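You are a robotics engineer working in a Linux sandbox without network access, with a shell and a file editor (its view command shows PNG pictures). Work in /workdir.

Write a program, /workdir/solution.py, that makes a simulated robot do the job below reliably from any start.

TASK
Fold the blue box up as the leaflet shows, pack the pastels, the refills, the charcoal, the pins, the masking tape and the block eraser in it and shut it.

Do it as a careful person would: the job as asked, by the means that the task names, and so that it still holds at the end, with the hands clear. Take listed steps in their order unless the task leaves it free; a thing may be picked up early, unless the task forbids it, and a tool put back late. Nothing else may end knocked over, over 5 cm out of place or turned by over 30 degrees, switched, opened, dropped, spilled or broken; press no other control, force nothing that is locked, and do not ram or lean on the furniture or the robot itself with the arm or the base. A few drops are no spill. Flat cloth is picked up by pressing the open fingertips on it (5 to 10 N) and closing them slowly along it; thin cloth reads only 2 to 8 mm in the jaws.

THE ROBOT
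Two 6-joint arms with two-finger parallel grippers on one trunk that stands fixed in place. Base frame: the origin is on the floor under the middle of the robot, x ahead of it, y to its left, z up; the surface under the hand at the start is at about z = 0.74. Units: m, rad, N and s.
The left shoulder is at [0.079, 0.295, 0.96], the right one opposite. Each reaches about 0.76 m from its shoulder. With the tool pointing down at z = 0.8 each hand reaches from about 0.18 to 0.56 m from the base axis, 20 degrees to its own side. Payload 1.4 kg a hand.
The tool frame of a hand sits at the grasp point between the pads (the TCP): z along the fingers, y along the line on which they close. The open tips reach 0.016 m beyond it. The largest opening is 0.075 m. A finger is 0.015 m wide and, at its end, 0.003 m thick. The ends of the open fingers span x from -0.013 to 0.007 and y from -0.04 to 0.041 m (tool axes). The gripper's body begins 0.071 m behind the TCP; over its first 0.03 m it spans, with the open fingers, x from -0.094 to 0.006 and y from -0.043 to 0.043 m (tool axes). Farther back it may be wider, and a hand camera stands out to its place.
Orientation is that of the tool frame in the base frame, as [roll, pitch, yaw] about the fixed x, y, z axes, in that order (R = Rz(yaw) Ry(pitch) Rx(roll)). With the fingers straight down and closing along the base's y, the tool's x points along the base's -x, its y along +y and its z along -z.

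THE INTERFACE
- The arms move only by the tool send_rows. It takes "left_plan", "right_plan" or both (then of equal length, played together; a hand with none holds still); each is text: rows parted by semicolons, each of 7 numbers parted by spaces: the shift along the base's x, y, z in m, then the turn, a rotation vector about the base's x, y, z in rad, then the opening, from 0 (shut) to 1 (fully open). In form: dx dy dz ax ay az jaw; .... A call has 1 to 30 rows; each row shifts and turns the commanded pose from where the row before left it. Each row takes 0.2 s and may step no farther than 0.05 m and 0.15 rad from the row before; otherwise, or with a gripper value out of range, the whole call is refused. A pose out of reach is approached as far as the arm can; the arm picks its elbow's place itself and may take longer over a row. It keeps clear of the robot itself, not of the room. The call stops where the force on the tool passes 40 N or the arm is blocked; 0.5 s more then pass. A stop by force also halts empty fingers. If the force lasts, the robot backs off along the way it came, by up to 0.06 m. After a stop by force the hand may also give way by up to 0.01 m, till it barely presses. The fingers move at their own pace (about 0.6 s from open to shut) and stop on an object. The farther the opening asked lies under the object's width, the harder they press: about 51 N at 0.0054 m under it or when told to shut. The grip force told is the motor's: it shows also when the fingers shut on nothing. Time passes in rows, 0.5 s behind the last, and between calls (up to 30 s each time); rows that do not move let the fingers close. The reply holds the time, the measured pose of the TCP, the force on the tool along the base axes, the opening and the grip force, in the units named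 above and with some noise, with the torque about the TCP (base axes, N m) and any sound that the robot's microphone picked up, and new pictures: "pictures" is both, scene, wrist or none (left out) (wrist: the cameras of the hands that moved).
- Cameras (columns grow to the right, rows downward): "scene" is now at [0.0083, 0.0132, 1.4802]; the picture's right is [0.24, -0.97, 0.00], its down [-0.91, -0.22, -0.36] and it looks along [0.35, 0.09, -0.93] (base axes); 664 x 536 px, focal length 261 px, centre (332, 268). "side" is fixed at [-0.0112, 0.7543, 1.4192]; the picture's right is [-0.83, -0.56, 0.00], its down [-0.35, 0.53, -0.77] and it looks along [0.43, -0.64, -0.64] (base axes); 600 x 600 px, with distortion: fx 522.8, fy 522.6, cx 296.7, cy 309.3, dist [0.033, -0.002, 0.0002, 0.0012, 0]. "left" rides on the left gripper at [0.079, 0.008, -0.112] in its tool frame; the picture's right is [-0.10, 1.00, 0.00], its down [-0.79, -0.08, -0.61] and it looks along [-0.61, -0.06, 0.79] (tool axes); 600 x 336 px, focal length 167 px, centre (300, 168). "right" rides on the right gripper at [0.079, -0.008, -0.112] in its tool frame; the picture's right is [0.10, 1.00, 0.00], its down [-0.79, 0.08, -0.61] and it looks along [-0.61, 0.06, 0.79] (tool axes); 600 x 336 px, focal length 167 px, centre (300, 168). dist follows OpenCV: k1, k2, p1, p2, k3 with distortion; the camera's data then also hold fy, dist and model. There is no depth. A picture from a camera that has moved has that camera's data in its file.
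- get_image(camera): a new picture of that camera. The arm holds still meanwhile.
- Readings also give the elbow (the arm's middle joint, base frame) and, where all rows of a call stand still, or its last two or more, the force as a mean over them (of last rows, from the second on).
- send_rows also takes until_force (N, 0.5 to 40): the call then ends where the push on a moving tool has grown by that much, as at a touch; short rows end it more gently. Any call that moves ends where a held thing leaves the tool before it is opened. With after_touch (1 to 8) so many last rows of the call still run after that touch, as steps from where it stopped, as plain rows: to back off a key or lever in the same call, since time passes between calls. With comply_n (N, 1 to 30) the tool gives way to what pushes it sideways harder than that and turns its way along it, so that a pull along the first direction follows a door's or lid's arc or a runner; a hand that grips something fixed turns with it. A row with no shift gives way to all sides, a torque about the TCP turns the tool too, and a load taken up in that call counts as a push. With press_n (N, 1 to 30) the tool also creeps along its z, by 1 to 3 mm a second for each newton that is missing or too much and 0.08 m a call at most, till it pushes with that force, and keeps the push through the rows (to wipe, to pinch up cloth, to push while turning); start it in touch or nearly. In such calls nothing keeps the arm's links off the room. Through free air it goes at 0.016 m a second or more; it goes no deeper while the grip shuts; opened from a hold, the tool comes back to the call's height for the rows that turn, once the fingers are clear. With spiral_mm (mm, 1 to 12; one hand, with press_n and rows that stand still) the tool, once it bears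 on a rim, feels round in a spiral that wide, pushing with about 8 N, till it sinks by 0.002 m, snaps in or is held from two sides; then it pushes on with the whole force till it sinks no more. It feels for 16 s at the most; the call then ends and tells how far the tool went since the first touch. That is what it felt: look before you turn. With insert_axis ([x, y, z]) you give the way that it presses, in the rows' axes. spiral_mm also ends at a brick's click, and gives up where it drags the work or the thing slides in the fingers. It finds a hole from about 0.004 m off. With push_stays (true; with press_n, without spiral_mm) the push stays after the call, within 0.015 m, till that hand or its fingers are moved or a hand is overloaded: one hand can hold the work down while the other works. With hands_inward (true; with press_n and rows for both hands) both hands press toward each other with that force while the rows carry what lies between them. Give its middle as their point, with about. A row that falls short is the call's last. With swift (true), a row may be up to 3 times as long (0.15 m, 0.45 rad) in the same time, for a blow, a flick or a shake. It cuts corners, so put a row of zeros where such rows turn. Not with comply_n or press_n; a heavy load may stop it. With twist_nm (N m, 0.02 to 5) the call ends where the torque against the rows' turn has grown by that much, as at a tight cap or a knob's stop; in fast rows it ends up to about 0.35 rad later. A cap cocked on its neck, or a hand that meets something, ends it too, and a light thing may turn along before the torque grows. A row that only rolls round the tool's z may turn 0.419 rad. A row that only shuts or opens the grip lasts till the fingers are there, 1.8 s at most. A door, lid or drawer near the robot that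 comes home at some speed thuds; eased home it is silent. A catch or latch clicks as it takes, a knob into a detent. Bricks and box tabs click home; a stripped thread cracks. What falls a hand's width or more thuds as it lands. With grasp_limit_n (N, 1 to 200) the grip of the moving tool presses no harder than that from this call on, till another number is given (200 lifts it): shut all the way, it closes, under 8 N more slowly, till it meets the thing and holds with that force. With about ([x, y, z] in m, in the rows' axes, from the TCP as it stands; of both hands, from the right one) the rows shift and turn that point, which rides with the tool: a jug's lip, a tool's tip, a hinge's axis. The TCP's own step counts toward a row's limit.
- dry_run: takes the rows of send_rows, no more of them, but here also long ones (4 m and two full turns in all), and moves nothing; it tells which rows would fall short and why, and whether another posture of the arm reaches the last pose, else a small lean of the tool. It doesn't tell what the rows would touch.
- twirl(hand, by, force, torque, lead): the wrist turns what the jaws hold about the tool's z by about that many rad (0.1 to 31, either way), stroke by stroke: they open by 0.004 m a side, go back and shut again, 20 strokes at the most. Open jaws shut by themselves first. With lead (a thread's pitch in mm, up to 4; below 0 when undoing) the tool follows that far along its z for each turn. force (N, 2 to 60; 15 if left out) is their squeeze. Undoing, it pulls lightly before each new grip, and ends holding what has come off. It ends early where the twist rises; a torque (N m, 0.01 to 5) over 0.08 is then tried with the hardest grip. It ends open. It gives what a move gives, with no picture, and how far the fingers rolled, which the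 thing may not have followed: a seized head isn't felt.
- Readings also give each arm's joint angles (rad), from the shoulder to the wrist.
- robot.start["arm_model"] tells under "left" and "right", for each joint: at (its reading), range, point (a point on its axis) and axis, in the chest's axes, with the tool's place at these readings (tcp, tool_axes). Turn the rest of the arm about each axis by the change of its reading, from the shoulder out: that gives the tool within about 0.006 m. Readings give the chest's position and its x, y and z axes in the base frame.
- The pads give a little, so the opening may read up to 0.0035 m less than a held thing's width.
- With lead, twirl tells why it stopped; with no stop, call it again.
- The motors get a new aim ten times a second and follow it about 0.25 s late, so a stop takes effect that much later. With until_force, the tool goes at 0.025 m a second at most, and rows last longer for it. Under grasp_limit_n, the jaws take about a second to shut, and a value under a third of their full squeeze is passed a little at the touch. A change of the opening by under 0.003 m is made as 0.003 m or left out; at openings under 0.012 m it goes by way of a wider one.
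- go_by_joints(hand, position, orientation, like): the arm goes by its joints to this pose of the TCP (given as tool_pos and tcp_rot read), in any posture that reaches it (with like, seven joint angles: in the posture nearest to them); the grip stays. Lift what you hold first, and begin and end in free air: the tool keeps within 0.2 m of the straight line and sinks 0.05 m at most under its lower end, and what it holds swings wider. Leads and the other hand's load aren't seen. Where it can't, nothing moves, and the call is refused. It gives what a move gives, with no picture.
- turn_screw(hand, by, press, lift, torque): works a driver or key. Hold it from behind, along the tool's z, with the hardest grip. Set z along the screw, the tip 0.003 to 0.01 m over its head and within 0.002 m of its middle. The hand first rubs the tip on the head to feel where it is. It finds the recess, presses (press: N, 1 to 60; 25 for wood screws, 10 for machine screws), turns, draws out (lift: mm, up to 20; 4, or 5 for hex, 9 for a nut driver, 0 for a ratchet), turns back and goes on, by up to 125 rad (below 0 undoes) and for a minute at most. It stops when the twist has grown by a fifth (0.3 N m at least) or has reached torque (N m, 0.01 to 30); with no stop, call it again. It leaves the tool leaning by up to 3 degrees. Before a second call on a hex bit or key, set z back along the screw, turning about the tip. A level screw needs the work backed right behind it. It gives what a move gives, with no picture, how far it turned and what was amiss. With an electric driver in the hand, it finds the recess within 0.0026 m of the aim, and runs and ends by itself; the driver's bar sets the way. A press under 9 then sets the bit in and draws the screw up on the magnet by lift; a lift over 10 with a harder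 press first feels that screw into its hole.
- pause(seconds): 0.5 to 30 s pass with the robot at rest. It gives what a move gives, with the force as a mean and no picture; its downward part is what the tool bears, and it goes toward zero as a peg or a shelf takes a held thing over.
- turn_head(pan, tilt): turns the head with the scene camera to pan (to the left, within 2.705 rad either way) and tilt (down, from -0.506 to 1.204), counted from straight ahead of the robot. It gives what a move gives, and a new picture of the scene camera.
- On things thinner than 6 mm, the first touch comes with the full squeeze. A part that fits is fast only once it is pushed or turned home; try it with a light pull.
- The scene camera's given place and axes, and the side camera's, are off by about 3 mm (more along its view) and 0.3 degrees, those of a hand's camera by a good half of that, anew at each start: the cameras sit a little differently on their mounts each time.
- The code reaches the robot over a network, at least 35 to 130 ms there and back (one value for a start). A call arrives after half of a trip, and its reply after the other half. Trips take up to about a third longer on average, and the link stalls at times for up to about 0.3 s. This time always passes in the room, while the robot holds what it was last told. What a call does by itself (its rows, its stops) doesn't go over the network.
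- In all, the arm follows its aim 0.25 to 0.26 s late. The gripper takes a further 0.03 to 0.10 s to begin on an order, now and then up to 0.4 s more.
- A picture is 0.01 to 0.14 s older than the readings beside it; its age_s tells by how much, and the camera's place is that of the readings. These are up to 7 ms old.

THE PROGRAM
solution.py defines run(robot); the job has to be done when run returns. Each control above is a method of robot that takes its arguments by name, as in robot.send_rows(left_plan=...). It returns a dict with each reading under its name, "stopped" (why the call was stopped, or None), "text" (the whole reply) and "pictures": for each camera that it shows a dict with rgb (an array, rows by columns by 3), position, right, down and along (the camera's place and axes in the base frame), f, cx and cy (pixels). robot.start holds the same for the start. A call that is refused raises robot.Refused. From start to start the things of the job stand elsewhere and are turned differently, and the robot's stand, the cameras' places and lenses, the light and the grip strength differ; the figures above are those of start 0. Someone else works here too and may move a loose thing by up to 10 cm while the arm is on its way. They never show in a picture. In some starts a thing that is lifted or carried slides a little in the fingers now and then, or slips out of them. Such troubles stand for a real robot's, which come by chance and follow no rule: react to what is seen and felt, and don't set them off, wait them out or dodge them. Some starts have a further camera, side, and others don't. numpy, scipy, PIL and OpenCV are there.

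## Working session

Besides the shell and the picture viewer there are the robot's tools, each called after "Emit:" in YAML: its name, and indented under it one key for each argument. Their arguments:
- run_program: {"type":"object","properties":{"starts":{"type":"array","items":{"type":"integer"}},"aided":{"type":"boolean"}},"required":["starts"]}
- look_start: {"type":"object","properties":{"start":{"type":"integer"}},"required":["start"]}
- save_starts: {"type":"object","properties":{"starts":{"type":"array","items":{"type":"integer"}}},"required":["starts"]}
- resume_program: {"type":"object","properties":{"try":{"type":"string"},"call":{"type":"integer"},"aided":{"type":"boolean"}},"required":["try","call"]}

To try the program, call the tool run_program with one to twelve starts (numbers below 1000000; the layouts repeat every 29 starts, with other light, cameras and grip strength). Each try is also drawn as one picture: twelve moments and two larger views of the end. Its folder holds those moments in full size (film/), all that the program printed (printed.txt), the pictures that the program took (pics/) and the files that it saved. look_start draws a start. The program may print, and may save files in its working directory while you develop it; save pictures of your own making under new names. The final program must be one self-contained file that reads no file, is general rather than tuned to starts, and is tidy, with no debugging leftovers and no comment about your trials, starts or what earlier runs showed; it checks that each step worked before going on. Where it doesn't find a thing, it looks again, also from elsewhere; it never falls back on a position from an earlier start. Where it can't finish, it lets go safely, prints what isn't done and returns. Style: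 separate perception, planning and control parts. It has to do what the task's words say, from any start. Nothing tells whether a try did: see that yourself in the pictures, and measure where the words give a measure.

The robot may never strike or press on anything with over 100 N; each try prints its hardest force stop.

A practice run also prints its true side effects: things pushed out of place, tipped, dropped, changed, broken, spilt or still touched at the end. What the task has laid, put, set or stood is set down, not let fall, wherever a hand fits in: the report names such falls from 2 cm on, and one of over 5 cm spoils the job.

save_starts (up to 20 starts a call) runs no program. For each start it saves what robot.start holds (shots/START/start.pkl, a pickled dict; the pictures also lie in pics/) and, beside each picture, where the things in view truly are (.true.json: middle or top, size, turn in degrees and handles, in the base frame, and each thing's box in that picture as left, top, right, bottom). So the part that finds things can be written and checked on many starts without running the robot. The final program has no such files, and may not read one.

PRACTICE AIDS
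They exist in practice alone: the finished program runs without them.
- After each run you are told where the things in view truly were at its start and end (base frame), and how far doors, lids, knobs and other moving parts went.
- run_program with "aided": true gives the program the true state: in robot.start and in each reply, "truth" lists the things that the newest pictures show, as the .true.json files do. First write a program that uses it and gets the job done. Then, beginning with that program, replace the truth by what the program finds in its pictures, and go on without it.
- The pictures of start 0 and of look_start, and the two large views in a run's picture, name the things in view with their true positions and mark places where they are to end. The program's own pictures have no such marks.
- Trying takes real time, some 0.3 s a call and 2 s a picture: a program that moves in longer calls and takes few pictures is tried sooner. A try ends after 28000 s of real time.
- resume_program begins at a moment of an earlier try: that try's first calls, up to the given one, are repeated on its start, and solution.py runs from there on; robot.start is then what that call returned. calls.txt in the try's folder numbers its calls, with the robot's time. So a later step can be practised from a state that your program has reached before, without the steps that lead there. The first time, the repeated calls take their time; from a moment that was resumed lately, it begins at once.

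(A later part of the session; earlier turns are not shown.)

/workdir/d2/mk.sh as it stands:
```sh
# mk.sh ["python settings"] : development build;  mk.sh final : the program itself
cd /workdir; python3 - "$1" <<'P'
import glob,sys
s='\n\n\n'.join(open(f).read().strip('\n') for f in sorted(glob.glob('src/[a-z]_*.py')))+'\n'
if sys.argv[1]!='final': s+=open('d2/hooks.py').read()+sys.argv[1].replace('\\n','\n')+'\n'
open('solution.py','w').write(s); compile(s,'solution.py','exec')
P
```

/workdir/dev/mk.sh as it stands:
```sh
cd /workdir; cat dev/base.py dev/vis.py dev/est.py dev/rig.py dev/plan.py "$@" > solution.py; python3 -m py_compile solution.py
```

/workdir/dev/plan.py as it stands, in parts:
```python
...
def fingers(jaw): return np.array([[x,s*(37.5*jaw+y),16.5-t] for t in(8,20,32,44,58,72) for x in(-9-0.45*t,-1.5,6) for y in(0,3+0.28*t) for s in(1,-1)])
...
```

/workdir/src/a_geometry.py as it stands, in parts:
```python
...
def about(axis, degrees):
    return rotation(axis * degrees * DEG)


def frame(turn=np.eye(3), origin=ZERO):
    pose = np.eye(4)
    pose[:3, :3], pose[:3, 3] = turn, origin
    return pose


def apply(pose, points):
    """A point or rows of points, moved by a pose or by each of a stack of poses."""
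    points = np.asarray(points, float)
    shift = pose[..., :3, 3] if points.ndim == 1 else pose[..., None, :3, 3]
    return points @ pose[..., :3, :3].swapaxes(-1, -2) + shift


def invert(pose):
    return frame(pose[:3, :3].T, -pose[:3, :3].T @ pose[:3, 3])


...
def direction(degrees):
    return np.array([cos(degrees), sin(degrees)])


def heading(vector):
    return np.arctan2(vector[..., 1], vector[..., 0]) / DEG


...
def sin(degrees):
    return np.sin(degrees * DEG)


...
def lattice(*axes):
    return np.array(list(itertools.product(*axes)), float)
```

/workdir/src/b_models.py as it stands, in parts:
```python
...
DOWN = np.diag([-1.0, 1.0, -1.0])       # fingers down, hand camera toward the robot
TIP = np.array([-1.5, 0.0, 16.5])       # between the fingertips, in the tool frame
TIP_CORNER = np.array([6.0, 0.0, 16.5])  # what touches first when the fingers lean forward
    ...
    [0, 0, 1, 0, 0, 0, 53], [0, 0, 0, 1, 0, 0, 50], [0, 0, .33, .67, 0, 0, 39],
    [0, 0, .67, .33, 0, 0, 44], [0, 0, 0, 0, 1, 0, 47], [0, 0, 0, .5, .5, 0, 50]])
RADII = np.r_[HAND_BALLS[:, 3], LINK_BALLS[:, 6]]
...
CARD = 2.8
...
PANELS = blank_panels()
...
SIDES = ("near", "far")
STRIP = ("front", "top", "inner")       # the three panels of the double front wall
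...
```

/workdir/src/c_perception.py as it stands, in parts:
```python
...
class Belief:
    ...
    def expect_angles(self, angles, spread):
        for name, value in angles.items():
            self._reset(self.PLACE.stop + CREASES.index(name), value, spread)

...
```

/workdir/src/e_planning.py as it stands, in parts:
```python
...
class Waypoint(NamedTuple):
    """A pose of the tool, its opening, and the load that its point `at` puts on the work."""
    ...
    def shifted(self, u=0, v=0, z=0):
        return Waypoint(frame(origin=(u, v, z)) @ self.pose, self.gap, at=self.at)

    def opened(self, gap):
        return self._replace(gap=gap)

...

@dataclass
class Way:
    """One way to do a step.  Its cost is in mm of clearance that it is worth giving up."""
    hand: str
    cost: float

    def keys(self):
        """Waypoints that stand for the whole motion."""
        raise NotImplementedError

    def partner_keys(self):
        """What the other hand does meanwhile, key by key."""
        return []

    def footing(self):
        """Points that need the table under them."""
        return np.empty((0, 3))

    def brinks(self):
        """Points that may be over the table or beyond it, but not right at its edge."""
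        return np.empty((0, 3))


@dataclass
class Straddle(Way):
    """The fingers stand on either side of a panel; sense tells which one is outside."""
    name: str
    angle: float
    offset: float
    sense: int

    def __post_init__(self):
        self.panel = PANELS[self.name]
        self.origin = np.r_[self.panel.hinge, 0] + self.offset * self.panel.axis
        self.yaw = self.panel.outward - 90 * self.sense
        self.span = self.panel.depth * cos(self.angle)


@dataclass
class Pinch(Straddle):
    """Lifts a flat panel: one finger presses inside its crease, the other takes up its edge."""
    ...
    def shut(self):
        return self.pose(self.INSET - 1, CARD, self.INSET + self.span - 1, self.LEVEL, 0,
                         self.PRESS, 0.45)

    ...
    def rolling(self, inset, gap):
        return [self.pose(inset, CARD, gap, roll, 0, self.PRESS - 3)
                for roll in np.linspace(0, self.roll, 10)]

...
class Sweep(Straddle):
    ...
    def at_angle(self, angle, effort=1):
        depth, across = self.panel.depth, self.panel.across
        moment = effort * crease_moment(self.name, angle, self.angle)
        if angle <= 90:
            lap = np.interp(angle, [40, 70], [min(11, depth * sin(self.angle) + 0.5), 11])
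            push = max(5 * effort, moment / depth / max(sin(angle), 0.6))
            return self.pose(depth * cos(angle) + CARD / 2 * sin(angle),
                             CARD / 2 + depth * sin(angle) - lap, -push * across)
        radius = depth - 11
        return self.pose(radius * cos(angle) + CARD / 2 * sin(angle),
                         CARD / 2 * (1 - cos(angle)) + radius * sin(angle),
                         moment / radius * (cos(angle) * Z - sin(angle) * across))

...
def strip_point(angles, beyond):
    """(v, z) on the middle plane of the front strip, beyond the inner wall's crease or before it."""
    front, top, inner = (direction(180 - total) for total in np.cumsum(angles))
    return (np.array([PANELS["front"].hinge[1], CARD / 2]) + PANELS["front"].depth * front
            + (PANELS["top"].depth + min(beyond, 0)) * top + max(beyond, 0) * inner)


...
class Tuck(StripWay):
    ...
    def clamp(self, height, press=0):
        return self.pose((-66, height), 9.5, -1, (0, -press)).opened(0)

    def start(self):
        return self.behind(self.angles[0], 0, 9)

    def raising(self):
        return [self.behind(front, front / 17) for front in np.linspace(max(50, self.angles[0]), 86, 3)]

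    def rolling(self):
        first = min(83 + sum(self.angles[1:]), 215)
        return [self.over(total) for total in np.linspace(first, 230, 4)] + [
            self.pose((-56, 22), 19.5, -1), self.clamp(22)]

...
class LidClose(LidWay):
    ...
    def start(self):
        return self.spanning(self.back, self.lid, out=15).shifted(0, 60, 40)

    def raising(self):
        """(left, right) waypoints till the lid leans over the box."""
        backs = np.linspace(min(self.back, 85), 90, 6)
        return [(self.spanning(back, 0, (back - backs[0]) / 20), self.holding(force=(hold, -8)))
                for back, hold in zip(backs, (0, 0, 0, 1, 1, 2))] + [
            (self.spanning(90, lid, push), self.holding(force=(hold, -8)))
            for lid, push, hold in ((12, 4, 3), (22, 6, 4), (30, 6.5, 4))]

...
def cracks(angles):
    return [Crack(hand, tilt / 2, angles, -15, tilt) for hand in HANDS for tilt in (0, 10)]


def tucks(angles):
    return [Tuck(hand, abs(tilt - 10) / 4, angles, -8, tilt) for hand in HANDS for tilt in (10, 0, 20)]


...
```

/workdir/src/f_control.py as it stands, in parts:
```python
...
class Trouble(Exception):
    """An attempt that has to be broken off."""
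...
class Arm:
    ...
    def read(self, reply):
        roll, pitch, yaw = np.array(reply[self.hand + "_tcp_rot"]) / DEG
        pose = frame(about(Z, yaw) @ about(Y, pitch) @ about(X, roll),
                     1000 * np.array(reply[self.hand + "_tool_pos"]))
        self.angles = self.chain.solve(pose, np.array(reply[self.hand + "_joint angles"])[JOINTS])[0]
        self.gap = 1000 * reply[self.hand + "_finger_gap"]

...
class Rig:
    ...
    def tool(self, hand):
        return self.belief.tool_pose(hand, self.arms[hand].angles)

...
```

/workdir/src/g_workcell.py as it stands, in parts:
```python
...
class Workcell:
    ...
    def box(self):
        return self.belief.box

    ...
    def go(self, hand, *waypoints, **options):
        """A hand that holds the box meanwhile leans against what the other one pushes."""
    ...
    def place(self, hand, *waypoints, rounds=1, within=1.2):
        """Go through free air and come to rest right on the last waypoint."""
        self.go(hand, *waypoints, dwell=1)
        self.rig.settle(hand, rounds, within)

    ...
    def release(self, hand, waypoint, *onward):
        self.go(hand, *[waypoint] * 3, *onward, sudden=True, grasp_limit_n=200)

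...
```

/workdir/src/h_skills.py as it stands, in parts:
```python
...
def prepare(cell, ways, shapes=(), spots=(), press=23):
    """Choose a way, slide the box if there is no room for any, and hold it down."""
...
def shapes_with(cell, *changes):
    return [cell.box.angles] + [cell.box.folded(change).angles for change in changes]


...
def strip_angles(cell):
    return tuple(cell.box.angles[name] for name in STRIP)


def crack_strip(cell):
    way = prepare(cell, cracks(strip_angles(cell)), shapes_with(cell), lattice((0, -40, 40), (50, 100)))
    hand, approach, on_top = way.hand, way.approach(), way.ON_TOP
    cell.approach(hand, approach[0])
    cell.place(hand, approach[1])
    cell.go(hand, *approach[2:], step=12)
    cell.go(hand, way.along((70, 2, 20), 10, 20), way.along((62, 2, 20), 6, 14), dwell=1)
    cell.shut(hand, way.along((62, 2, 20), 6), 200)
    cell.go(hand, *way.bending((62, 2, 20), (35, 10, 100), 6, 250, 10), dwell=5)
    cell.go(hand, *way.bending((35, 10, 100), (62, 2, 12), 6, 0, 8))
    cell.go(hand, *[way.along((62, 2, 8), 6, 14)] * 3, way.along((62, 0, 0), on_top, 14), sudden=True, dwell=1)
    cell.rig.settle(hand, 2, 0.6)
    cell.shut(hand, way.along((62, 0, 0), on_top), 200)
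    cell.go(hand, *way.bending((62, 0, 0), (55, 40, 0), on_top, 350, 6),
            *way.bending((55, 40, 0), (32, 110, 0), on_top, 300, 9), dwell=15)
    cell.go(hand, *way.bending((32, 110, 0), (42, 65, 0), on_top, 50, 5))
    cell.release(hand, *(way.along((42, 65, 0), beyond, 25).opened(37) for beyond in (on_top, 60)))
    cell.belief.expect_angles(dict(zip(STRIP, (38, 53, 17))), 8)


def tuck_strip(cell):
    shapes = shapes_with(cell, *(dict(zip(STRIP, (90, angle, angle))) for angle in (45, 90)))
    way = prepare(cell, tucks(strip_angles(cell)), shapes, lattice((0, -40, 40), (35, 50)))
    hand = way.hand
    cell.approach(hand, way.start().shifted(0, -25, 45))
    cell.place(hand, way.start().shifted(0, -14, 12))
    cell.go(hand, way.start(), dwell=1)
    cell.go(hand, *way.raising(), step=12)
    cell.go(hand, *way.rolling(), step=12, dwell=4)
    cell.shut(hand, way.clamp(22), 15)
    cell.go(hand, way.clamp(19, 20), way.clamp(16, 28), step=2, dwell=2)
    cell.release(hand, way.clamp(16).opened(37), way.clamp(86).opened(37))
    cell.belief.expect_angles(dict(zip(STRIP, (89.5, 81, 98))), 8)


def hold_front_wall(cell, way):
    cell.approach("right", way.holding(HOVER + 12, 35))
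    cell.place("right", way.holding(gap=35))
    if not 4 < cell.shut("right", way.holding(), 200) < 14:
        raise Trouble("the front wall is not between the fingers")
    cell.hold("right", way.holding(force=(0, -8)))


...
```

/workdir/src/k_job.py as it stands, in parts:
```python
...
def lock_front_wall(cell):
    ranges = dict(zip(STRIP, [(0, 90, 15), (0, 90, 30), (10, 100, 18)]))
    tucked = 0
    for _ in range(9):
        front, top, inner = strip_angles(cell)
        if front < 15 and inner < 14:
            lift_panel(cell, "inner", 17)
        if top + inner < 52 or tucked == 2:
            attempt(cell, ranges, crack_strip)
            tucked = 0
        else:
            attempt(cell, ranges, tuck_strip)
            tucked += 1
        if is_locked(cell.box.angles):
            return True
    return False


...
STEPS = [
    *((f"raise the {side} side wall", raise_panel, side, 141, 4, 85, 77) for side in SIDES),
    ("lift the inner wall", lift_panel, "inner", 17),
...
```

View /workdir/tmp/a.png

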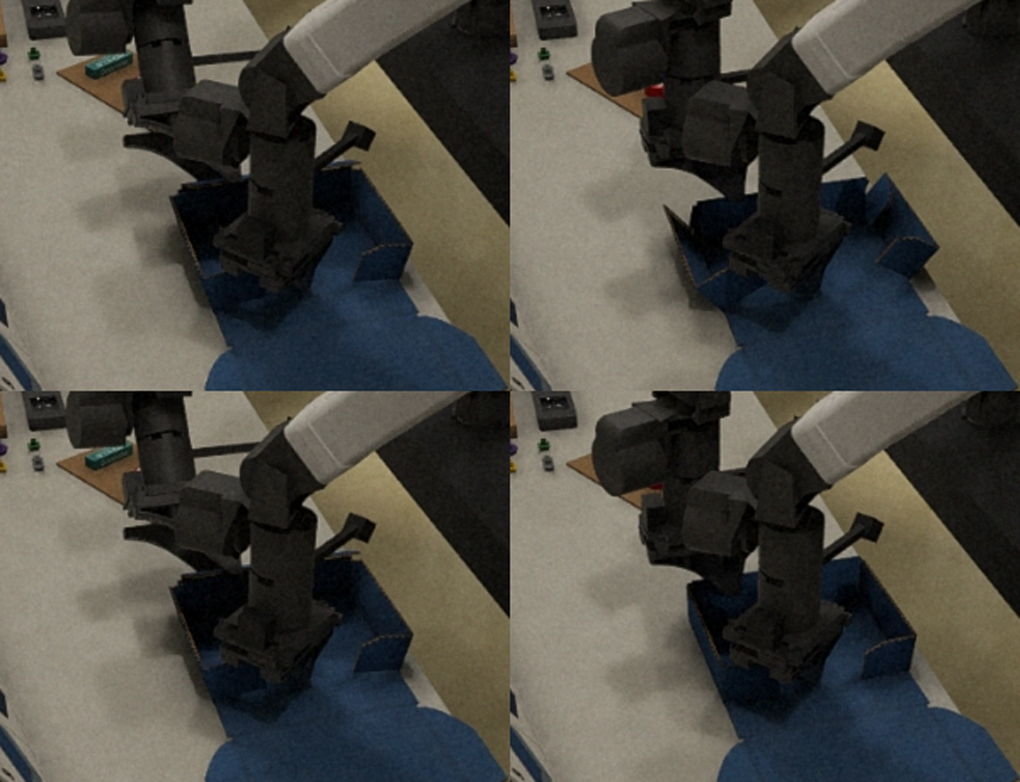

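```bash
cd /workdir; python3 - <<'E'
import re
def sub(path,old,new,count=1):
    s=open(path).read(); assert old in s,(path,old); open(path,'w').write(s.replace(old,new,count))
sub('src/b_models.py',"""[0, 0, 0, 0, 1, 0, 47], [0, 0, 0, .5, .5, 0, 50]])""","""[0, 0, 0, 0, 1, 0, 47], [0, 0, 0, .5, .5, 0, 50],
    [0, .25, .75, 0, 0, 0, 55], [0, .5, .5, 0, 0, 0, 55], [0, .75, .25, 0, 0, 0, 55]])""")
s=open('src/e_planning.py').read()
a=s.index('@dataclass\nclass Crack'); b=s.index('@dataclass\nclass Tuck')
s=s[:a]+'''@dataclass
class Crack(StripWay):
    """Wedges the front wall up and bends its two close creases, one after the other.

    Card goes on bending where it has once given way.  So the jaws hold the inner crease
    straight, with their tips just short of the upper one, while that one is bent.
    """
    WEDGE, LOOSE, STEEPEST = 43, 25, 128
    TAKEN, UPRIGHT = (62, 2, 20), (82, 0, 0)

    def pose(self, point, slope, gap=0, moment=0, force=(0, 0)):
        at = [TIP_CORNER[0] if self.tilt else TIP[0], (CARD - max(gap, CARD)) / 2, TIP[2]]
        turn = about(X, 90 - slope) @ about(Y, -self.tilt) @ DOWN
        return Waypoint(frame(turn, np.r_[self.offset, point] - turn @ at), gap, np.r_[0, force],
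                        np.array(at), -moment * X)

    def along(self, angles, beyond, gap=0, moment=0, force=(0, 0)):
        return self.pose(strip_point(angles, beyond), sum(angles), gap, moment, force)

    def bending(self, start, end, beyond, moment):
        """With a moment in the crease that is bent, and that of the front wall's own crease."""
        stages = np.linspace(start, end, int(abs(np.subtract(end, start)).max() / 10) + 2)[1:]
        return [self.along(angles, beyond, 0, moment, direction(90 - angles[0])
                           * (np.clip(6 * (angles[0] - 42), -150, 220) - moment) / (48 + max(beyond, 0)))
                for angles in stages]

    @staticmethod
    def bend(tool):
        """By how much the strip is bent between its foot and the fingers."""
        return heading(apply(tool, TIP)[1:] - (PANELS["front"].hinge[1], CARD / 2)) - heading(-tool[1:3, 2])

    def approach(self):
        """Two waypoints before the inner wall's edge, then those that take the strip up."""
        if self.angles[0] > 15:
            slope = min(sum(self.angles), self.STEEPEST)
            root = strip_point(self.angles, 14) + 6 * direction(90 - slope + 180)
            return [self.pose(root + off * direction(180 - slope), slope, 50) for off in (66, 42, 0)] + [
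                self.pose(strip_point(self.angles, 14), slope, self.LOOSE)]
        edge = strip_point(self.angles, PANELS["inner"].depth)
        under = min(16, (edge[1] - 5.5) / sin(self.WEDGE))
        tip = edge + under * direction(-self.WEDGE)
        return [self.pose(tip + shift, self.WEDGE, self.LOOSE) for shift in ((-25, 50), (-14, 1), (-2, 0))] + [
            self.along(angles, beyond, self.LOOSE, force=force) for angles, beyond, force in (
                ((8, 5, 32), 41 - under, (1, 2)), ((30, 6, 28), 25, (3, 1)),
                ((55, 5, 25), 20, (3, 0)), ((80, 4, 24), 16, (3, 0)), ((70, 2, 20), 14, (2, 0)))]

    def keys(self):
        return self.approach() + [self.along((16, 8, 104), 12), self.along((50, 75, 0), -6),
                                  self.along((16, 112, 0), -6), self.along((55, 60, 0), 60, 37)]


'''+s[b:]
open('src/e_planning.py','w').write(s)
s=open('src/h_skills.py').read()
a=s.index('def crack_strip'); b=s.index('def hold_front_wall')
s=s[:a]+'''def crack_strip(cell):
    way = prepare(cell, cracks(strip_angles(cell)), shapes_with(cell), lattice((0, -40, 40), (35, 50)))
    hand, approach = way.hand, way.approach()
    cell.approach(hand, approach[0])
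    cell.place(hand, approach[1])
    cell.go(hand, *approach[2:], way.along(way.TAKEN, 12, 14), step=12, dwell=1)
    cell.shut(hand, way.along(way.TAKEN, 12), 200)
    cell.go(hand, *way.bending(way.TAKEN, (16, 8, 104), 12, 250), dwell=5)
    cell.go(hand, *way.bending((16, 8, 104), (85, 0, -10), 12, -60))
    for lap in (-6, -4, -2):
        cell.go(hand, *[way.along(way.UPRIGHT, 2, 14, force=(3, 0))] * 3,
                way.along(way.UPRIGHT, lap, 14, force=(3, 0)), sudden=True, dwell=1)
        cell.shut(hand, way.along(way.UPRIGHT, lap, force=(3, 0)), 200)
        cell.go(hand, *way.bending(way.UPRIGHT, (58, 35, 0), lap, 380), dwell=1)
        if way.bend(invert(cell.box.pose) @ cell.rig.tool(hand)) > 20:
            break
        cell.go(hand, *way.bending((58, 35, 0), way.UPRIGHT, lap, 0))
    else:
        raise Trouble("the wall top does not bend")
    cell.go(hand, *way.bending((58, 35, 0), (45, 75, 0), lap, 300),
            *way.bending((45, 75, 0), (16, 112, 0), lap, 250), dwell=15)
    cell.go(hand, *way.bending((16, 112, 0), (55, 60, 0), lap, 50))
    cell.release(hand, *(way.along((50, 62, 0), beyond, 25).opened(37) for beyond in (lap, 60)))
    cell.belief.expect_angles(dict(zip(STRIP, (40, 53, 17))), 6)


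def tuck_strip(cell):
    shapes = shapes_with(cell, *(dict(zip(STRIP, (90, angle, angle))) for angle in (45, 90)))
    way = prepare(cell, tucks(strip_angles(cell)), shapes, lattice((0, -40, 40), (35, 50)))
    hand, clicks = way.hand, cell.rig.clicks
    cell.approach(hand, way.start().shifted(0, -25, 45))
    cell.place(hand, way.start().shifted(0, -14, 12))
    cell.go(hand, way.start(), dwell=1)
    cell.go(hand, *way.raising(), step=12)
    cell.go(hand, *way.rolling(), step=12, dwell=2)
    cell.shut(hand, way.clamp(26), 35)
    for grip, height in ((15, 22), (22, 16)):
        if cell.rig.clicks < clicks + 2:
            cell.shut(hand, way.clamp(height + 4, 5), grip)
            cell.go(hand, way.clamp(height + 2, grip + 5), way.clamp(height - 2, grip + 10), step=2, dwell=2)
    cell.release(hand, way.clamp(18).opened(37), way.clamp(86).opened(37))
    cell.belief.expect_angles(dict(zip(STRIP, (89.5, 81, 98))), 6)


'''+s[b:]
open('src/h_skills.py','w').write(s)
sub('src/e_planning.py',"self.pose((-56, 22), 19.5, -1), self.clamp(22)]","self.pose((-56, 24), 19.5, -1), self.clamp(26)]")
sub('src/k_job.py',"raise_panel, side, 141, 4, 85, 77)","raise_panel, side, 149, 5, 87, 83)")
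sub('src/k_job.py',"[(0, 90, 15), (0, 90, 30), (10, 100, 18)]","[(0, 90, 15), (9, 81, 36), (8, 98, 18)]")
sub('src/e_planning.py',"""        radius = depth - 11
""","""        radius = depth - 11
        if self.name in SIDES:      # far over, the ears' feet bear on the flat walls
            moment += effort * np.interp(angle, [130, 145], [0, 150])
""")
E
export OMP_NUM_THREADS=1 OPENBLAS_NUM_THREADS=1; V=1 python3 d2/mock.py 5 | cut -c1-200 | grep -v lookout | tail -14
```

```text
EarTu fbe room 20 score 20 {'hand': 'left', 'first': np.float64(0.0)} [   0. -100.    3.] 0.2s
Crack  room 13 score 6 {'hand': 'right', 'offset': -15, 'tilt': 0} [ 0. 50.  3.] 12.3s
Crack  room 13 score 10 {'hand': 'right', 'offset': -15, 'tilt': 0} [ 0. 50.  3.] 0.1s
Tuck  room 20 score 18 {'hand': 'right', 'offset': -8, 'tilt': 10} [ 0. 50.  3.] 0.2s
Pinch nw room 20 score 20 {'hand': 'left', 'offset': 0, 'sense': -1} None 0.0s
Sweep nw room 17 score 14 {'hand': 'left', 'offset': -15, 'sense': -1, 'tilt': 12} [ 0. 50.  3.] 0.3s
Pinch fw room 20 score 20 {'hand': 'left', 'offset': 0, 'sense': 1} None 0.0s
Sweep fw room 19 score 18 {'hand': 'left', 'offset': 0, 'sense': 1, 'tilt': 0} [ 0. 50.  3.] 0.4s
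Pinch f room 20 score 20 {'hand': 'left', 'offset': 0, 'sense': 1} None 0.0s
Sweep f room 20 score 20 {'hand': 'left', 'offset': 0, 'sense': 1, 'tilt': 0} [  0. 100.   3.] 0.3s
LidLi  room 20 score 20 {'hand': 'left', 'tilt': 25} None 0.0s
LidPu  room 20 score 20 {'hand': 'left', 'tilt': 25} None 0.0s
LidCl  room 20 score 20 {'hand': 'left', 'tilt': 0} None 0.0s
5 (441,-107,6) Pinch f>365,-75,0; Crack >385,-90,8 |  | 261 calls 739s cpu 36
```

```bash
cd /workdir; bash d2/mk.sh "AID=True; UNTIL=7; WATCH=('crack_strip','tuck_strip','pinch_up'); CAMS=('w',)"
```

```text
(no output)
```

Emit:
run_program:
  starts: [0,1,2,3]
  aided: true

```text
start 0: the program ran to its end; ended at 681 s after 354 calls; force stops 0; side effects: none; picture: runs/066_start0/film.png
truly, at the start (base frame, m): blue box middle [0.448, -0.008, 0.741], turned 14.0 degrees; pastels middle [0.371, 0.411, 0.753], turned -77.0 degrees; blue box inside top [0.448, -0.006, 0.743], turned 14.0 degrees; refills middle [0.54, -0.273, 0.753], turned 94.0 degrees; charcoal middle [0.455, 0.424, 0.753], turned -87.0 degrees; pins middle [0.455, -0.273, 0.753], turned 84.0 degrees; masking tape middle [0.539, 0.437, 0.754], turned -78.0 degrees; block eraser middle [0.37, -0.273, 0.753], turned 93.0 degrees; blue box lid flap middle [0.381, 0.262, 0.741], turned to 0.0 degrees (shut 90.0, open 0.0); blue box left lid wing middle [0.295, 0.153, 0.741], turned to 0.0 degrees (shut 90.0, open 0.0); blue box lid middle [0.402, 0.177, 0.741], turned to 0.0 degrees (shut 90.0, open 0.0); blue box back wall middle [0.424, 0.087, 0.741], turned to -0.0 degrees (shut 90.0, open 0.0); blue box left back ear middle [0.308, 0.057, 0.741], turned to 0.0 degrees (shut 90.0, open 0.0); blue box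 right lid wing middle [0.508, 0.206, 0.741], turned to 0.0 degrees (shut 90.0, open 0.0); blue box right back ear middle [0.541, 0.115, 0.741], turned to 0.0 degrees (shut 90.0, open 0.0); cork pad middle [0.455, -0.273, 0.742], turned 90.0 degrees
truly, at the end (base frame, m): blue box middle [0.355, -0.023, 0.742], turned 8.0 degrees; pastels middle [0.371, 0.411, 0.753], turned -77.0 degrees; blue box inside top [0.355, -0.021, 0.743], turned 8.0 degrees; refills middle [0.54, -0.273, 0.753], turned 94.0 degrees; charcoal middle [0.455, 0.424, 0.753], turned -87.0 degrees; pins middle [0.455, -0.273, 0.753], turned 84.0 degrees; masking tape middle [0.539, 0.437, 0.754], turned -78.0 degrees; block eraser middle [0.37, -0.273, 0.753], turned 93.0 degrees; blue box lid flap middle [0.317, 0.253, 0.742], turned to 0.2 degrees (shut 90.0, open 0.0); felt pad middle [0.455, 0.424, 0.742], turned -81.0 degrees; cork pad middle [0.455, -0.273, 0.742], turned 90.0 degrees; blue box left lid wing middle [0.22, 0.154, 0.742], turned to 0.2 degrees (shut 90.0, open 0.0); blue box lid middle [0.329, 0.165, 0.741], turned to 0.0 degrees (shut 90.0, open 0.0); blue box inner wall middle [0.375, -0.172, 0.749], turned to 18.8 degrees (shut 90.0, open 0.0); blue box right lid wing middle [0.438, 0.183, 0.742], turned to 0.3 degrees (shut 90.0, open 0.0); blue box wall top middle [0.372, -0.147, 0.742], turned to -0.8 degrees (shut 90.0, open 0.0)
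truly, parts that move: blue box lid flap turns from 90 (shut) to 0 (open) degrees: 0 at the start, 0 to 0.2 on the way, 0.2 at the end; blue box left lid wing turns from 90 (shut) to 0 (open) degrees: 0 at the start, 0 to 0.3 on the way, 0.2 at the end; blue box lid turns from 90 (shut) to 0 (open) degrees: 0 at the start, 0 to 0.6 on the way, 0 at the end; blue box back wall turns from 90 (shut) to 0 (open) degrees: -0 at the start, -0.7 to 0.5 on the way, -0.1 at the end; blue box left back ear turns from 90 (shut) to 0 (open) degrees: 0 at the start, -20.1 to 0.1 on the way, -5.8 at the end; blue box right lid wing turns from 90 (shut) to 0 (open) degrees: 0 at the start, 0 to 0.4 on the way, 0.3 at the end; blue box right back ear turns from 90 (shut) to 0 (open) degrees: 0 at the start, -18.7 to 0.3 on the way, -4.6 at the end; blue box left front ear turns from 90 (shut) to 0 (open) degrees: -0 at the start, -19.7 to 145.6 on the way, 83.8 at the end
| 0@12 pi:14 sw:83 | 1@59 pi:0 pi:0 pi:1 pi:5 pi:5 pi:21 sw:83 sw:87 | 2@233 pi:8 pi:17 | 3@269 tu:84 | 4@289 tu:-6 tu:-6 [Trouble right hand out of reach, approached as far as the arm can] tu:-6 FAILED t=681 cpu=31

start 1: the program ran to its end; ended at 1063 s after 548 calls; force stops 6, the hardest at 52 N; side effects: none; picture: runs/066_start1/film.png
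truly, at the start (base frame, m): blue box middle [0.463, -0.062, 0.741], turned 42.0 degrees; pastels middle [0.514, 0.29, 0.753], turned 92.0 degrees; blue box inside top [0.462, -0.06, 0.743], turned 42.0 degrees; refills middle [0.359, -0.353, 0.753], turned 174.0 degrees; charcoal middle [0.429, 0.293, 0.753], turned 82.0 degrees; pins middle [0.344, -0.437, 0.753], turned 164.0 degrees; masking tape middle [0.344, 0.295, 0.754], turned 91.0 degrees; block eraser middle [0.329, -0.52, 0.753], turned 173.0 degrees; blue box left front ear middle [0.44, -0.216, 0.741], turned to -0.0 degrees (shut 90.0, open 0.0); blue box left side middle [0.373, -0.141, 0.741], turned to 0.0 degrees (shut 90.0, open 0.0); blue box left back ear middle [0.309, -0.069, 0.741], turned to 0.0 degrees (shut 90.0, open 0.0); blue box front wall middle [0.528, -0.135, 0.741], turned to -0.0 degrees (shut 90.0, open 0.0); blue box wall top middle [0.546, -0.155, 0.741], turned to -0.0 degrees (shut 90.0, open 0.0); blue box inner wall middle [0.563, -0.175, 0.741], turned to -0.0 degrees (shut 90.0, open 0.0); cork pad middle [0.344, -0.437, 0.742], turned 170.0 degrees; felt pad middle [0.429, 0.293, 0.742], turned 88.0 degrees
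truly, at the end (base frame, m): blue box middle [0.433, -0.097, 0.741], turned 8.0 degrees; pastels middle [0.514, 0.29, 0.753], turned 92.0 degrees; blue box inside top [0.432, -0.095, 0.743], turned 8.0 degrees; refills middle [0.359, -0.353, 0.753], turned 174.0 degrees; charcoal middle [0.429, 0.293, 0.753], turned 82.0 degrees; pins middle [0.344, -0.437, 0.753], turned 164.0 degrees; masking tape middle [0.344, 0.296, 0.754], turned 91.0 degrees; block eraser middle [0.329, -0.52, 0.753], turned 173.0 degrees; cork pad middle [0.344, -0.437, 0.742], turned 170.0 degrees; felt pad middle [0.429, 0.293, 0.742], turned 88.0 degrees; blue box left front ear middle [0.369, -0.171, 0.771], turned to 102.4 degrees (shut 90.0, open 0.0); blue box wall top middle [0.446, -0.186, 0.787], turned to 69.8 degrees (shut 90.0, open 0.0); blue box inner wall middle [0.443, -0.167, 0.805], turned to 0.1 degrees (shut 90.0, open 0.0); blue box lid flap middle [0.392, 0.179, 0.742], turned to 0.1 degrees (shut 90.0, open 0.0); blue box front wall middle [0.445, -0.179, 0.763], turned to 66.6 degrees (shut 90.0, open 0.0); blue box left side middle [0.332, -0.112, 0.765], turned to 76.8 degrees (shut 90.0, open 0.0)
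truly, parts that move: blue box left front ear turns from 90 (shut) to 0 (open) degrees: -0 at the start, -28.3 to 172 on the way, 102.4 at the end; blue box left side turns from 90 (shut) to 0 (open) degrees: 0 at the start, 0 to 148.6 on the way, 76.8 at the end; blue box left back ear turns from 90 (shut) to 0 (open) degrees: 0 at the start, -28.8 to 145.3 on the way, 83.3 at the end; blue box front wall turns from 90 (shut) to 0 (open) degrees: -0 at the start, -0.2 to 119.4 on the way, 66.6 at the end; blue box wall top turns from 90 (shut) to 0 (open) degrees: -0 at the start, -3 to 124.2 on the way, 69.8 at the end; blue box inner wall turns from 90 (shut) to 0 (open) degrees: -0 at the start, -32.3 to 105.4 on the way, 0.1 at the end; blue box lid flap turns from 90 (shut) to 0 (open) degrees: 0 at the start, 0 to 0.1 on the way, 0.1 at the end; blue box right lid wing turns from 90 (shut) to 0 (open) degrees: 0 at the start, 0 to 0.3 on the way, 0.3 at the end
| 0@12 [Trouble stopped in row 1 (right hand): the force on the tool passed ] pi:0 pi:10 pi:19 sw:82 sw:87 | 1@104 [Trouble the wall is not between the fingers] pi:0 pi:10 pi:22 sw:81 sw:88/85 | 2@196 pi:13 pi:23 | 3@233 tu:85 | 4@255 tu:79 | 5@276 tu:83 | 6@296 tu:83 | 7@323 cr:34/40,98/25,92/21 cr:36,31/49,28/6 [Trouble stopped in row 4 (right hand): the force on the tool passed ] tu:70,54,9 [Trouble stopped in row 9 (right hand): the force on the tool passed ] tu:82/66,97/51,98/6 [Trouble the arms have no room for it] cr:67,10/51,50/6 [Trouble stopped in row 4 (right hand): the force on the tool passed ] tu:67,77/73,2/7 [Trouble stopped in row 10 (right hand): the force on the tool passed] tu:71/67,106/69,74/-1 [Trouble the arms have no room for it] cr:66,44/69,6/-1 [Trouble stopped in row 9 (right hand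): the force on the tool passed ] tu:75/67,52/70,10/0 FAILED t=1063 cpu=95

start 2: the program ran to its end; ended at 1100 s after 598 calls; force stops 3, the hardest at 40 N; side effects: none; picture: runs/066_start2/film.png
truly, at the start (base frame, m): blue box middle [0.443, -0.15, 0.741], turned 36.0 degrees; pastels middle [0.52, 0.209, 0.753], turned 96.0 degrees; blue box inside top [0.442, -0.148, 0.743], turned 36.0 degrees; refills middle [0.479, -0.407, 0.753], turned -174.0 degrees; charcoal middle [0.435, 0.207, 0.753], turned 86.0 degrees; pins middle [0.481, -0.492, 0.753], turned 176.0 degrees; masking tape middle [0.35, 0.204, 0.754], turned 95.0 degrees; block eraser middle [0.484, -0.577, 0.753], turned -175.0 degrees; blue box lid flap middle [0.278, 0.075, 0.741], turned to 0.0 degrees (shut 90.0, open 0.0); blue box lid middle [0.33, 0.004, 0.741], turned to -0.0 degrees (shut 90.0, open 0.0); blue box left lid wing middle [0.24, -0.058, 0.741], turned to 0.0 degrees (shut 90.0, open 0.0); blue box right lid wing middle [0.417, 0.071, 0.741], turned to 0.0 degrees (shut 90.0, open 0.0); blue box back wall middle [0.385, -0.071, 0.741], turned to -0.0 degrees (shut 90.0, open 0.0); blue box left side middle [0.346, -0.22, 0.741], turned to 0.0 degrees (shut 90.0, open 0.0); blue box left back ear middle [0.288, -0.142, 0.741], turned to 0.0 degrees (shut 90.0, open 0.0); blue box left front ear middle [0.405, -0.301, 0.741], turned to -0.0 degrees (shut 90.0, open 0.0)
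truly, at the end (base frame, m): blue box middle [0.336, -0.145, 0.741], turned 24.0 degrees; pastels middle [0.52, 0.209, 0.753], turned 96.0 degrees; blue box inside top [0.335, -0.143, 0.743], turned 24.0 degrees; refills middle [0.479, -0.407, 0.753], turned -174.0 degrees; charcoal middle [0.435, 0.207, 0.753], turned 86.0 degrees; pins middle [0.481, -0.492, 0.753], turned 176.0 degrees; masking tape middle [0.35, 0.204, 0.754], turned 95.0 degrees; block eraser middle [0.484, -0.577, 0.753], turned -175.0 degrees; blue box left front ear middle [0.304, -0.24, 0.767], turned to 84.9 degrees (shut 90.0, open 0.0); blue box wall top middle [0.379, -0.239, 0.782], turned to 34.2 degrees (shut 90.0, open 0.0); blue box inner wall middle [0.37, -0.22, 0.794], turned to 72.8 degrees (shut 90.0, open 0.0); blue box front wall middle [0.373, -0.226, 0.76], turned to 51.9 degrees (shut 90.0, open 0.0); blue box left side middle [0.247, -0.185, 0.765], turned to 86.9 degrees (shut 90.0, open 0.0); cork pad middle [0.481, -0.492, 0.742], turned -178.0 degrees; blue box right front ear middle [0.431, -0.184, 0.769], turned to 83.0 degrees (shut 90.0, open 0.0); felt pad middle [0.435, 0.207, 0.742], turned 92.0 degrees
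truly, parts that move: blue box lid flap turns from 90 (shut) to 0 (open) degrees: 0 at the start, 0 to 0.1 on the way, 0.1 at the end; blue box lid turns from 90 (shut) to 0 (open) degrees: -0 at the start, -0 to 16.5 on the way, 2.7 at the end; blue box left lid wing turns from 90 (shut) to 0 (open) degrees: 0 at the start, 0 to 0.4 on the way, 0.4 at the end; blue box right lid wing turns from 90 (shut) to 0 (open) degrees: 0 at the start, 0 to 0.3 on the way, 0.3 at the end; blue box back wall turns from 90 (shut) to 0 (open) degrees: -0 at the start, -21.4 to 2.2 on the way, 0 at the end; blue box left side turns from 90 (shut) to 0 (open) degrees: 0 at the start, 0 to 146.5 on the way, 86.9 at the end; blue box left back ear turns from 90 (shut) to 0 (open) degrees: 0 at the start, -23.8 to 144.4 on the way, 82.3 at the end; blue box left front ear turns from 90 (shut) to 0 (open) degrees: -0 at the start, -23.5 to 146.2 on the way, 84.9 at the end
| 0@12 pi:4 pi:6 pi:17 sw:82 sw:88 | 1@108 pi:18 sw:84 | 2@155 pi:14 pi:23 | 3@191 tu:85 | 4@215 [Trouble right hand out of reach, approached as far as the arm can] tu:67 tu:83 | 5@260 tu:83 | 6@288 tu:80 | 7@309 cr:10/17,4,74 [Trouble stopped in row 8 (left hand): the force on the tool passed i] tu:52,64/26,33/73 tu:52,82/33,22/73 [Trouble the arms have no room for it] cr:55/52,74/33,29/73 [Trouble stopped in row 8 (left hand): the force on the tool passed i] tu:47/44,45/34,59/73 [Trouble stopped in row 8 (left hand): the force on the tool passed i] tu:55/52,74/33,28/73 [Trouble the arms have no room for it] cr:58/52,84/33,15/73 tu:57/52,9/33,93/73 tu:52,57/34,50/73 FAILED t=1100 cpu=84

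start 3: the program ran to its end; ended at 668 s after 351 calls; force stops 0; side effects: none; picture: runs/066_start3/film.png
truly, at the start (base frame, m): blue box middle [0.386, -0.085, 0.741], turned -24.0 degrees; pastels middle [0.402, 0.311, 0.753], turned -100.0 degrees; blue box inside top [0.387, -0.084, 0.743], turned -24.0 degrees; refills middle [0.38, -0.385, 0.753], turned -81.0 degrees; charcoal middle [0.484, 0.291, 0.753], turned -110.0 degrees; pins middle [0.465, -0.378, 0.753], turned -91.0 degrees; masking tape middle [0.567, 0.271, 0.754], turned -101.0 degrees; block eraser middle [0.55, -0.371, 0.753], turned -82.0 degrees; blue box left back ear middle [0.316, 0.052, 0.741], turned to 0.0 degrees (shut 90.0, open 0.0); blue box left lid wing middle [0.364, 0.136, 0.741], turned to 0.0 degrees (shut 90.0, open 0.0); blue box left side middle [0.276, -0.036, 0.741], turned to 0.0 degrees (shut 90.0, open 0.0); square button middle [0.53, -0.585, 0.748], turned -90.0 degrees; rocker button middle [0.53, -0.53, 0.748], turned -90.0 degrees; cork pad middle [0.465, -0.378, 0.742], turned -85.0 degrees; blue box back wall middle [0.426, 0.004, 0.741], turned to -0.0 degrees (shut 90.0, open 0.0); blue box lid middle [0.463, 0.089, 0.741], turned to 0.0 degrees (shut 90.0, open 0.0)
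truly, at the end (base frame, m): blue box middle [0.403, -0.096, 0.741], turned 8.0 degrees; pastels middle [0.402, 0.311, 0.753], turned -100.0 degrees; blue box inside top [0.402, -0.094, 0.743], turned 8.0 degrees; refills middle [0.38, -0.385, 0.753], turned -81.0 degrees; charcoal middle [0.484, 0.291, 0.753], turned -110.0 degrees; pins middle [0.465, -0.378, 0.753], turned -91.0 degrees; masking tape middle [0.567, 0.271, 0.754], turned -101.0 degrees; block eraser middle [0.55, -0.371, 0.753], turned -82.0 degrees; cork pad middle [0.465, -0.378, 0.742], turned -85.0 degrees; blue box left front ear middle [0.346, -0.176, 0.766], turned to 89.6 degrees (shut 90.0, open 0.0); felt pad middle [0.484, 0.291, 0.742], turned -104.0 degrees; rocker button middle [0.53, -0.53, 0.748], turned -90.0 degrees; blue box lid flap middle [0.363, 0.18, 0.742], turned to 0.0 degrees (shut 90.0, open 0.0); blue box wall top middle [0.413, -0.166, 0.789], turned to 79.3 degrees (shut 90.0, open 0.0); blue box front wall middle [0.413, -0.169, 0.765], turned to 89.5 degrees (shut 90.0, open 0.0); square button middle [0.53, -0.585, 0.748], turned -90.0 degrees
truly, parts that move: blue box left back ear turns from 90 (shut) to 0 (open) degrees: 0 at the start, -28.7 to 146 on the way, 84.1 at the end; blue box left lid wing turns from 90 (shut) to 0 (open) degrees: 0 at the start, 0 to 0.2 on the way, 0.2 at the end; blue box left side turns from 90 (shut) to 0 (open) degrees: 0 at the start, 0 to 148.6 on the way, 88.8 at the end; blue box back wall turns from 90 (shut) to 0 (open) degrees: -0 at the start, -0.6 to 0.5 on the way, 0 at the end; blue box lid turns from 90 (shut) to 0 (open) degrees: 0 at the start, -0.1 to 0.1 on the way, -0 at the end; blue box inner wall turns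 from 90 (shut) to 0 (open) degrees: 0 at the start, -9.8 to 111.3 on the way, 99.7 at the end; blue box wall top turns from 90 (shut) to 0 (open) degrees: -0 at the start, -2.7 to 84.4 on the way, 79.3 at the end; blue box front wall turns from 90 (shut) to 0 (open) degrees: -0 at the start, -0.2 to 90.1 on the way, 89.5 at the end
| 0@12 pi:8 pi:24 sw:81 sw:87 | 1@88 pi:11 pi:24 sw:83 | 2@143 pi:13 pi:24 | 3@179 tu:84 | 4@202 tu:79 | 5@223 tu:84 | 6@243 tu:81 | 7@273 cr:50/44,3/46,54/18 tu:90,93/79,50/100 | END@350 t=668 cpu=47
```

```bash
cd /workdir; cat > d2/tr.sh <<'E'
# tr.sh run from to [grep]
awk -v a=$2 -v b=$3 '{n=substr($1,2)+0} n>=a&&n<=b' /workdir/runs/$1/trace.txt | sed 's/  */ /g; s/_strip//; s/pinch_up/pi/; s/measure:[0-9]*/meas/; s/\.0\b//g' | grep -E "${4:-.}" | cut -c1-${W:-210}
E
bash d2/tr.sh 066_start0 12 104; bash d2/tr.sh 066_start0 176 200;  bash d2/tr.sh 066_start0 289 354
```

```text
#12 see get_ready:1984 l+r 324/349 box 441,-6,14 (err -7,2.4,-0.2) 
#12 STEP 0 raise the near side wall
#12 Pinch near room 20 hand=right offset=0 sense=1 roll=44 -> 395,0,-24 by Drag
#14 see drag:1994 l 268/277 box 440,-5,14 (err -8.5,2.7,-0.4) 
#21 see drag:2009 l 234/234 box 409,-2,-9 (err -6.6,4.8,-0.2) 
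#21 Pinch near room 20 hand=right offset=-36 sense=1 roll=37 
#24 see pi:2046 r 218/241 box 405,-4,-9 (err -10.5,3,-0.1) 
#26 pi:2047 |r -149,-33,2.5 -88,-33,6.5 g60.2 F1,-0,2 |box 416,-7,742 y-9 t0 
#28 pi:2047 |r -149,-35,5.2 -89,-34,8.1 g60.2 F-3,-5,2 |box 416,-7,742 y-9 t0 
#30 pi:2047 |r -149,-34,2.1 -89,-34,5.5 g60.2 F-3,-5,2 |box 416,-7,742 y-9 t0 
#32 pi:2048 |r -152,-36,-3 -92,-36,-0.4 g60.2 F-1,2,23 |box 416,-7,741 y-9 t0 
#34 pi:2049 |r -143,-36,-2.4 -93,-36,0.1 g49.8 F1,5,18 |box 415,-7,742 y-9 t0 
#36 pi:2051 |r -129,-37,27.3 -95,-37,2 g42.8 F-6,-2,11 |box 416,-6,741 y-9 t0 nea=39
#38 pi:2052 |r -162,-30,72.2 -87,-30,71.8 g75 F1,0,-2 |box 418,-6,742 y-9 t0 nea=15
#41 see meas l 130/160 box 410,-3,-9 (err -8.4,2.9,-0.1) nea=14/15 s0.98
#41 => @12 pi ('near',) box 410,-3,-9 (err -8.4,2.9,-0.1) nea=14/15
#41 Sweep near room 20 hand=right offset=0 sense=1 tilt=0 peak=149 hold 0,150 
#43 see prepare:2035 l 172/192 box 408,-4,-9 (err -9.6,2.3,-0.2) 
#48 see sweep_over:2066 r 158/169 box 410,-1,-9 (err -8.5,4.8,-0.4) 
#59 see meas r 271/367 box 412,-4,-8 (err -7.1,1.6,-0.3) nea=83/84 !nfe=0/-6 !nbe=0/-6 s0.62
#59 => @41 sweep_over ('near', 149, 5) box 412,-4,-8 (err -7.1,1.6,-0.3) nea=83/84 !nfe=0/-6 !nbe=0/-6
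#59 STEP 1 raise the far side wall
#59 Pinch far room 20 hand=right offset=0 sense=1 roll=44 -> 365,-15,8 by WallGrip
#62 see slide:2015 l 134/158 box 413,-5,-8 (err -6.1,1.2,-0.3) 
#68 see slide:2023 l 146/155 box 367,-14,8 (err -8.2,-0.1,-0.8) 
#68 Pinch far room 20 hand=right offset=0 sense=1 roll=44 
#72 see pi:2046 r 146/147 box 368,-11,8 (err -6.5,3.1,-0.9) 
#74 pi:2047 |r 149,-3,2.2 89,-4,5.5 g60 F-0,1,3 |box 375,-14,742 y9 t0 
#76 pi:2047 |r 146,-3,3.6 86,-3,7.7 g60 F-10,-6,1 |box 375,-14,742 y9 t0 
#78 pi:2047 |r 152,-0,3.3 92,-0,6.1 g60 F-4,-3,1 |box 375,-14,742 y9 t0 
#80 pi:2048 |r 144,-7,-7.1 85,-8,-2.8 g59.7 F0,0,22 |box 375,-14,742 y9 t0 
#82 pi:2049 |r 141,-5,-5.4 87,-6,-2.2 g53.9 F3,2,17 |box 378,-14,741 y9 t0 
#84 pi:2051 |r 87,-9,1.2 g0 F1,0,7 |box 372,-15,741 y7 t0 nea=84
#86 pi:2052 |r 162,0,73.8 87,0,73 g74.5 F0,0,-1 |box 370,-14,741 y7 t0 
#90 see meas l 145/176 box 362,-12,7 (err -7.9,2.2,-0.1) far=0/0 s0.77
#90 => @59 pi ('far',) box 362,-12,7 (err -7.9,2.2,-0.1) far=0/0
#90 Pinch far room 20 hand=right offset=36 sense=1 roll=44 
#94 see pi:2046 r 157/157 box 364,-11,7 (err -5.8,3,-0.3) 
#96 pi:2047 |r 149,-38,2 89,-38,5.4 g59.7 F-6,-2,2 |box 370,-14,741 y7 t0 
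#98 pi:2047 |r 146,-38,2.4 87,-38,6.2 g59.7 F-0,0,-3 |box 370,-14,741 y7 t0 
#100 pi:2047 |r 154,-37,5 94,-37,7.6 g59.7 F-8,-4,2 |box 370,-14,741 y7 t0 
#102 pi:2048 |r 145,-41,-6.4 86,-41,-2.7 g59.3 F-3,0,21 |box 370,-14,741 y7 t0 
#104 pi:2049 |r 138,-40,-5.1 87,-40,-2.1 g51.3 F4,2,18 |box 371,-14,741 y7 t0 
#176 see meas l 161/182 box 345,-18,4 (err -7.8,2.8,-0.3) far=5/5 s0.87
#176 => @156 pi ('far',) box 345,-18,4 (err -7.8,2.8,-0.3) far=5/5
#176 Pinch far room 20 hand=right offset=36 sense=-1 roll=44 
#179 see pi:2046 r 224/230 box 346,-19,3 (err -6.5,1.7,-0.6) 
#181 pi:2047 |r 88,-36,8.1 147,-36,4.8 g59.3 F-0,0,2 |box 353,-21,742 y4 t0 
#183 pi:2047 |r 87,-36,7.7 146,-36,3.8 g59.3 F2,1,1 |box 353,-21,742 y4 t0 
#185 pi:2047 |r 92,-34,7.1 151,-34,4.4 g59.3 F-9,-6,2 |box 353,-21,742 y4 t0 
#187 pi:2048 |r 88,-34,-2.2 147,-34,-5.8 g59.2 F2,2,21 |box 353,-21,742 y4 t0 
#189 pi:2049 |r 92,-33,-1.4 141,-32,-4.5 g49.8 F-3,-3,16 |box 355,-21,742 y4 t0 
#191 pi:2051 |r 91,-30,0.8 122,-30,29.4 g42.5 F1,0,17 |box 352,-21,741 y4 t0 far=51
#193 pi:2052 |r 90,-33,73 165,-33,73.8 g75 F-3,-2,-1 |box 351,-21,742 y4 t0 far=21
#196 see meas l 168/184 box 343,-20,4 (err -8,1.3,-0.4) far=21/21 s0.89
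#196 => @176 pi ('far',) box 343,-20,4 (err -8,1.3,-0.4) far=21/21
#196 Sweep far room 20 hand=right offset=36 sense=-1 tilt=0 peak=149 hold 0,150 
#198 see prepare:2035 l 190/198 box 343,-18,3 (err -8.5,2.8,-0.6) 
#289 see meas l 127/129 box 339,-21,5 (err -6.6,2.3,-0.3) nfe=84/84 s0.87
#289 => @269 turn_ear ('near front ear', 146) box 339,-21,5 (err -6.6,2.3,-0.3) nfe=84/84
#289 STEP 4 turn in the far front ear
#289 EarTurn far front ear room 20 hand=right first=0 peak=146 hold 0,100 
#291 see prepare:2035 l 205/209 box 339,-20,5 (err -6.6,2.7,-0) 
#296 see turn_ear:2080 r 148/165 box 338,-21,5 (err -7.7,2,-0.1) 
#310 see meas r 148/154 box 337,-21,5 (err -9,2,-0) ffe=-6/-6 s0.84
#310 => @289 turn_ear ('far front ear', 146) box 337,-21,5 (err -9,2,-0) ffe=-6/-6
#310 EarTurn far front ear room 20 hand=right first=0 peak=152 hold 0,100 
#313 see prepare:2035 l 177/177 box 338,-22,5 (err -7.8,1.5,-0.2) 
#318 see turn_ear:2080 r 165/182 box 338,-22,5 (err -7.7,0.6,0) 
#332 see meas r 143/147 box 338,-21,5 (err -7.9,1.9,-0.1) ffe=-6/-6 s0.89
#332 => @310 turn_ear ('far front ear', 152) box 338,-21,5 (err -7.9,1.9,-0.1) ffe=-6/-6
#332 EarTurn far front ear room 20 hand=right first=0 peak=158 hold 0,150 
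#335 see prepare:2035 l 140/150 box 340,-20,5 (err -6.4,2.7,-0.2) 
#340 see turn_ear:2080 r 151/171 box 339,-22,5 (err -7.3,1.2,-0) 
#346 SHORT turn_ear:2084 [('right hand out of reach, approached as far as the arm can', 'row 24 (row 24: the arm would meet the other arm; short by 0.005 m and 0.087 rad)')] 30 rows; apart 12 [[0.729, 0.536, 2.
#346 TROUBLE Trouble right hand out of reach, approached as far as the arm can
#347 SHORT let_go:1910 [('right hand out of reach, approached as far as the arm can', 'row 2 (row 2: the arm would meet the other arm; short by 0.011 m and 0.035 rad)')] 7 rows; apart 12 [[0.729, 0.536, 2.122, 
#348 SHORT let_go:1910 [('right hand out of reach, approached as far as the arm can', 'row 2 (row 2: the arm would meet the other arm; short by 0.011 m and 0.035 rad)')] 7 rows; apart 13 [[0.729, 0.536, 2.122, 
#349 SHORT let_go:1910 [('right hand out of reach, approached as far as the arm can', 'row 2 (row 2: the arm would meet the other arm; short by 0.011 m and 0.035 rad)')] 7 rows; apart 13 [[0.729, 0.536, 2.122, 
#353 see meas r 156/165 box 348,-23,7 (err -6.8,-0.3,-1.1) ffe=-6/-6 s1.00
#353 => @332 turn_ear ('far front ear', 158) box 348,-23,7 (err -6.8,-0.3,-1.1) ffe=-6/-6
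```

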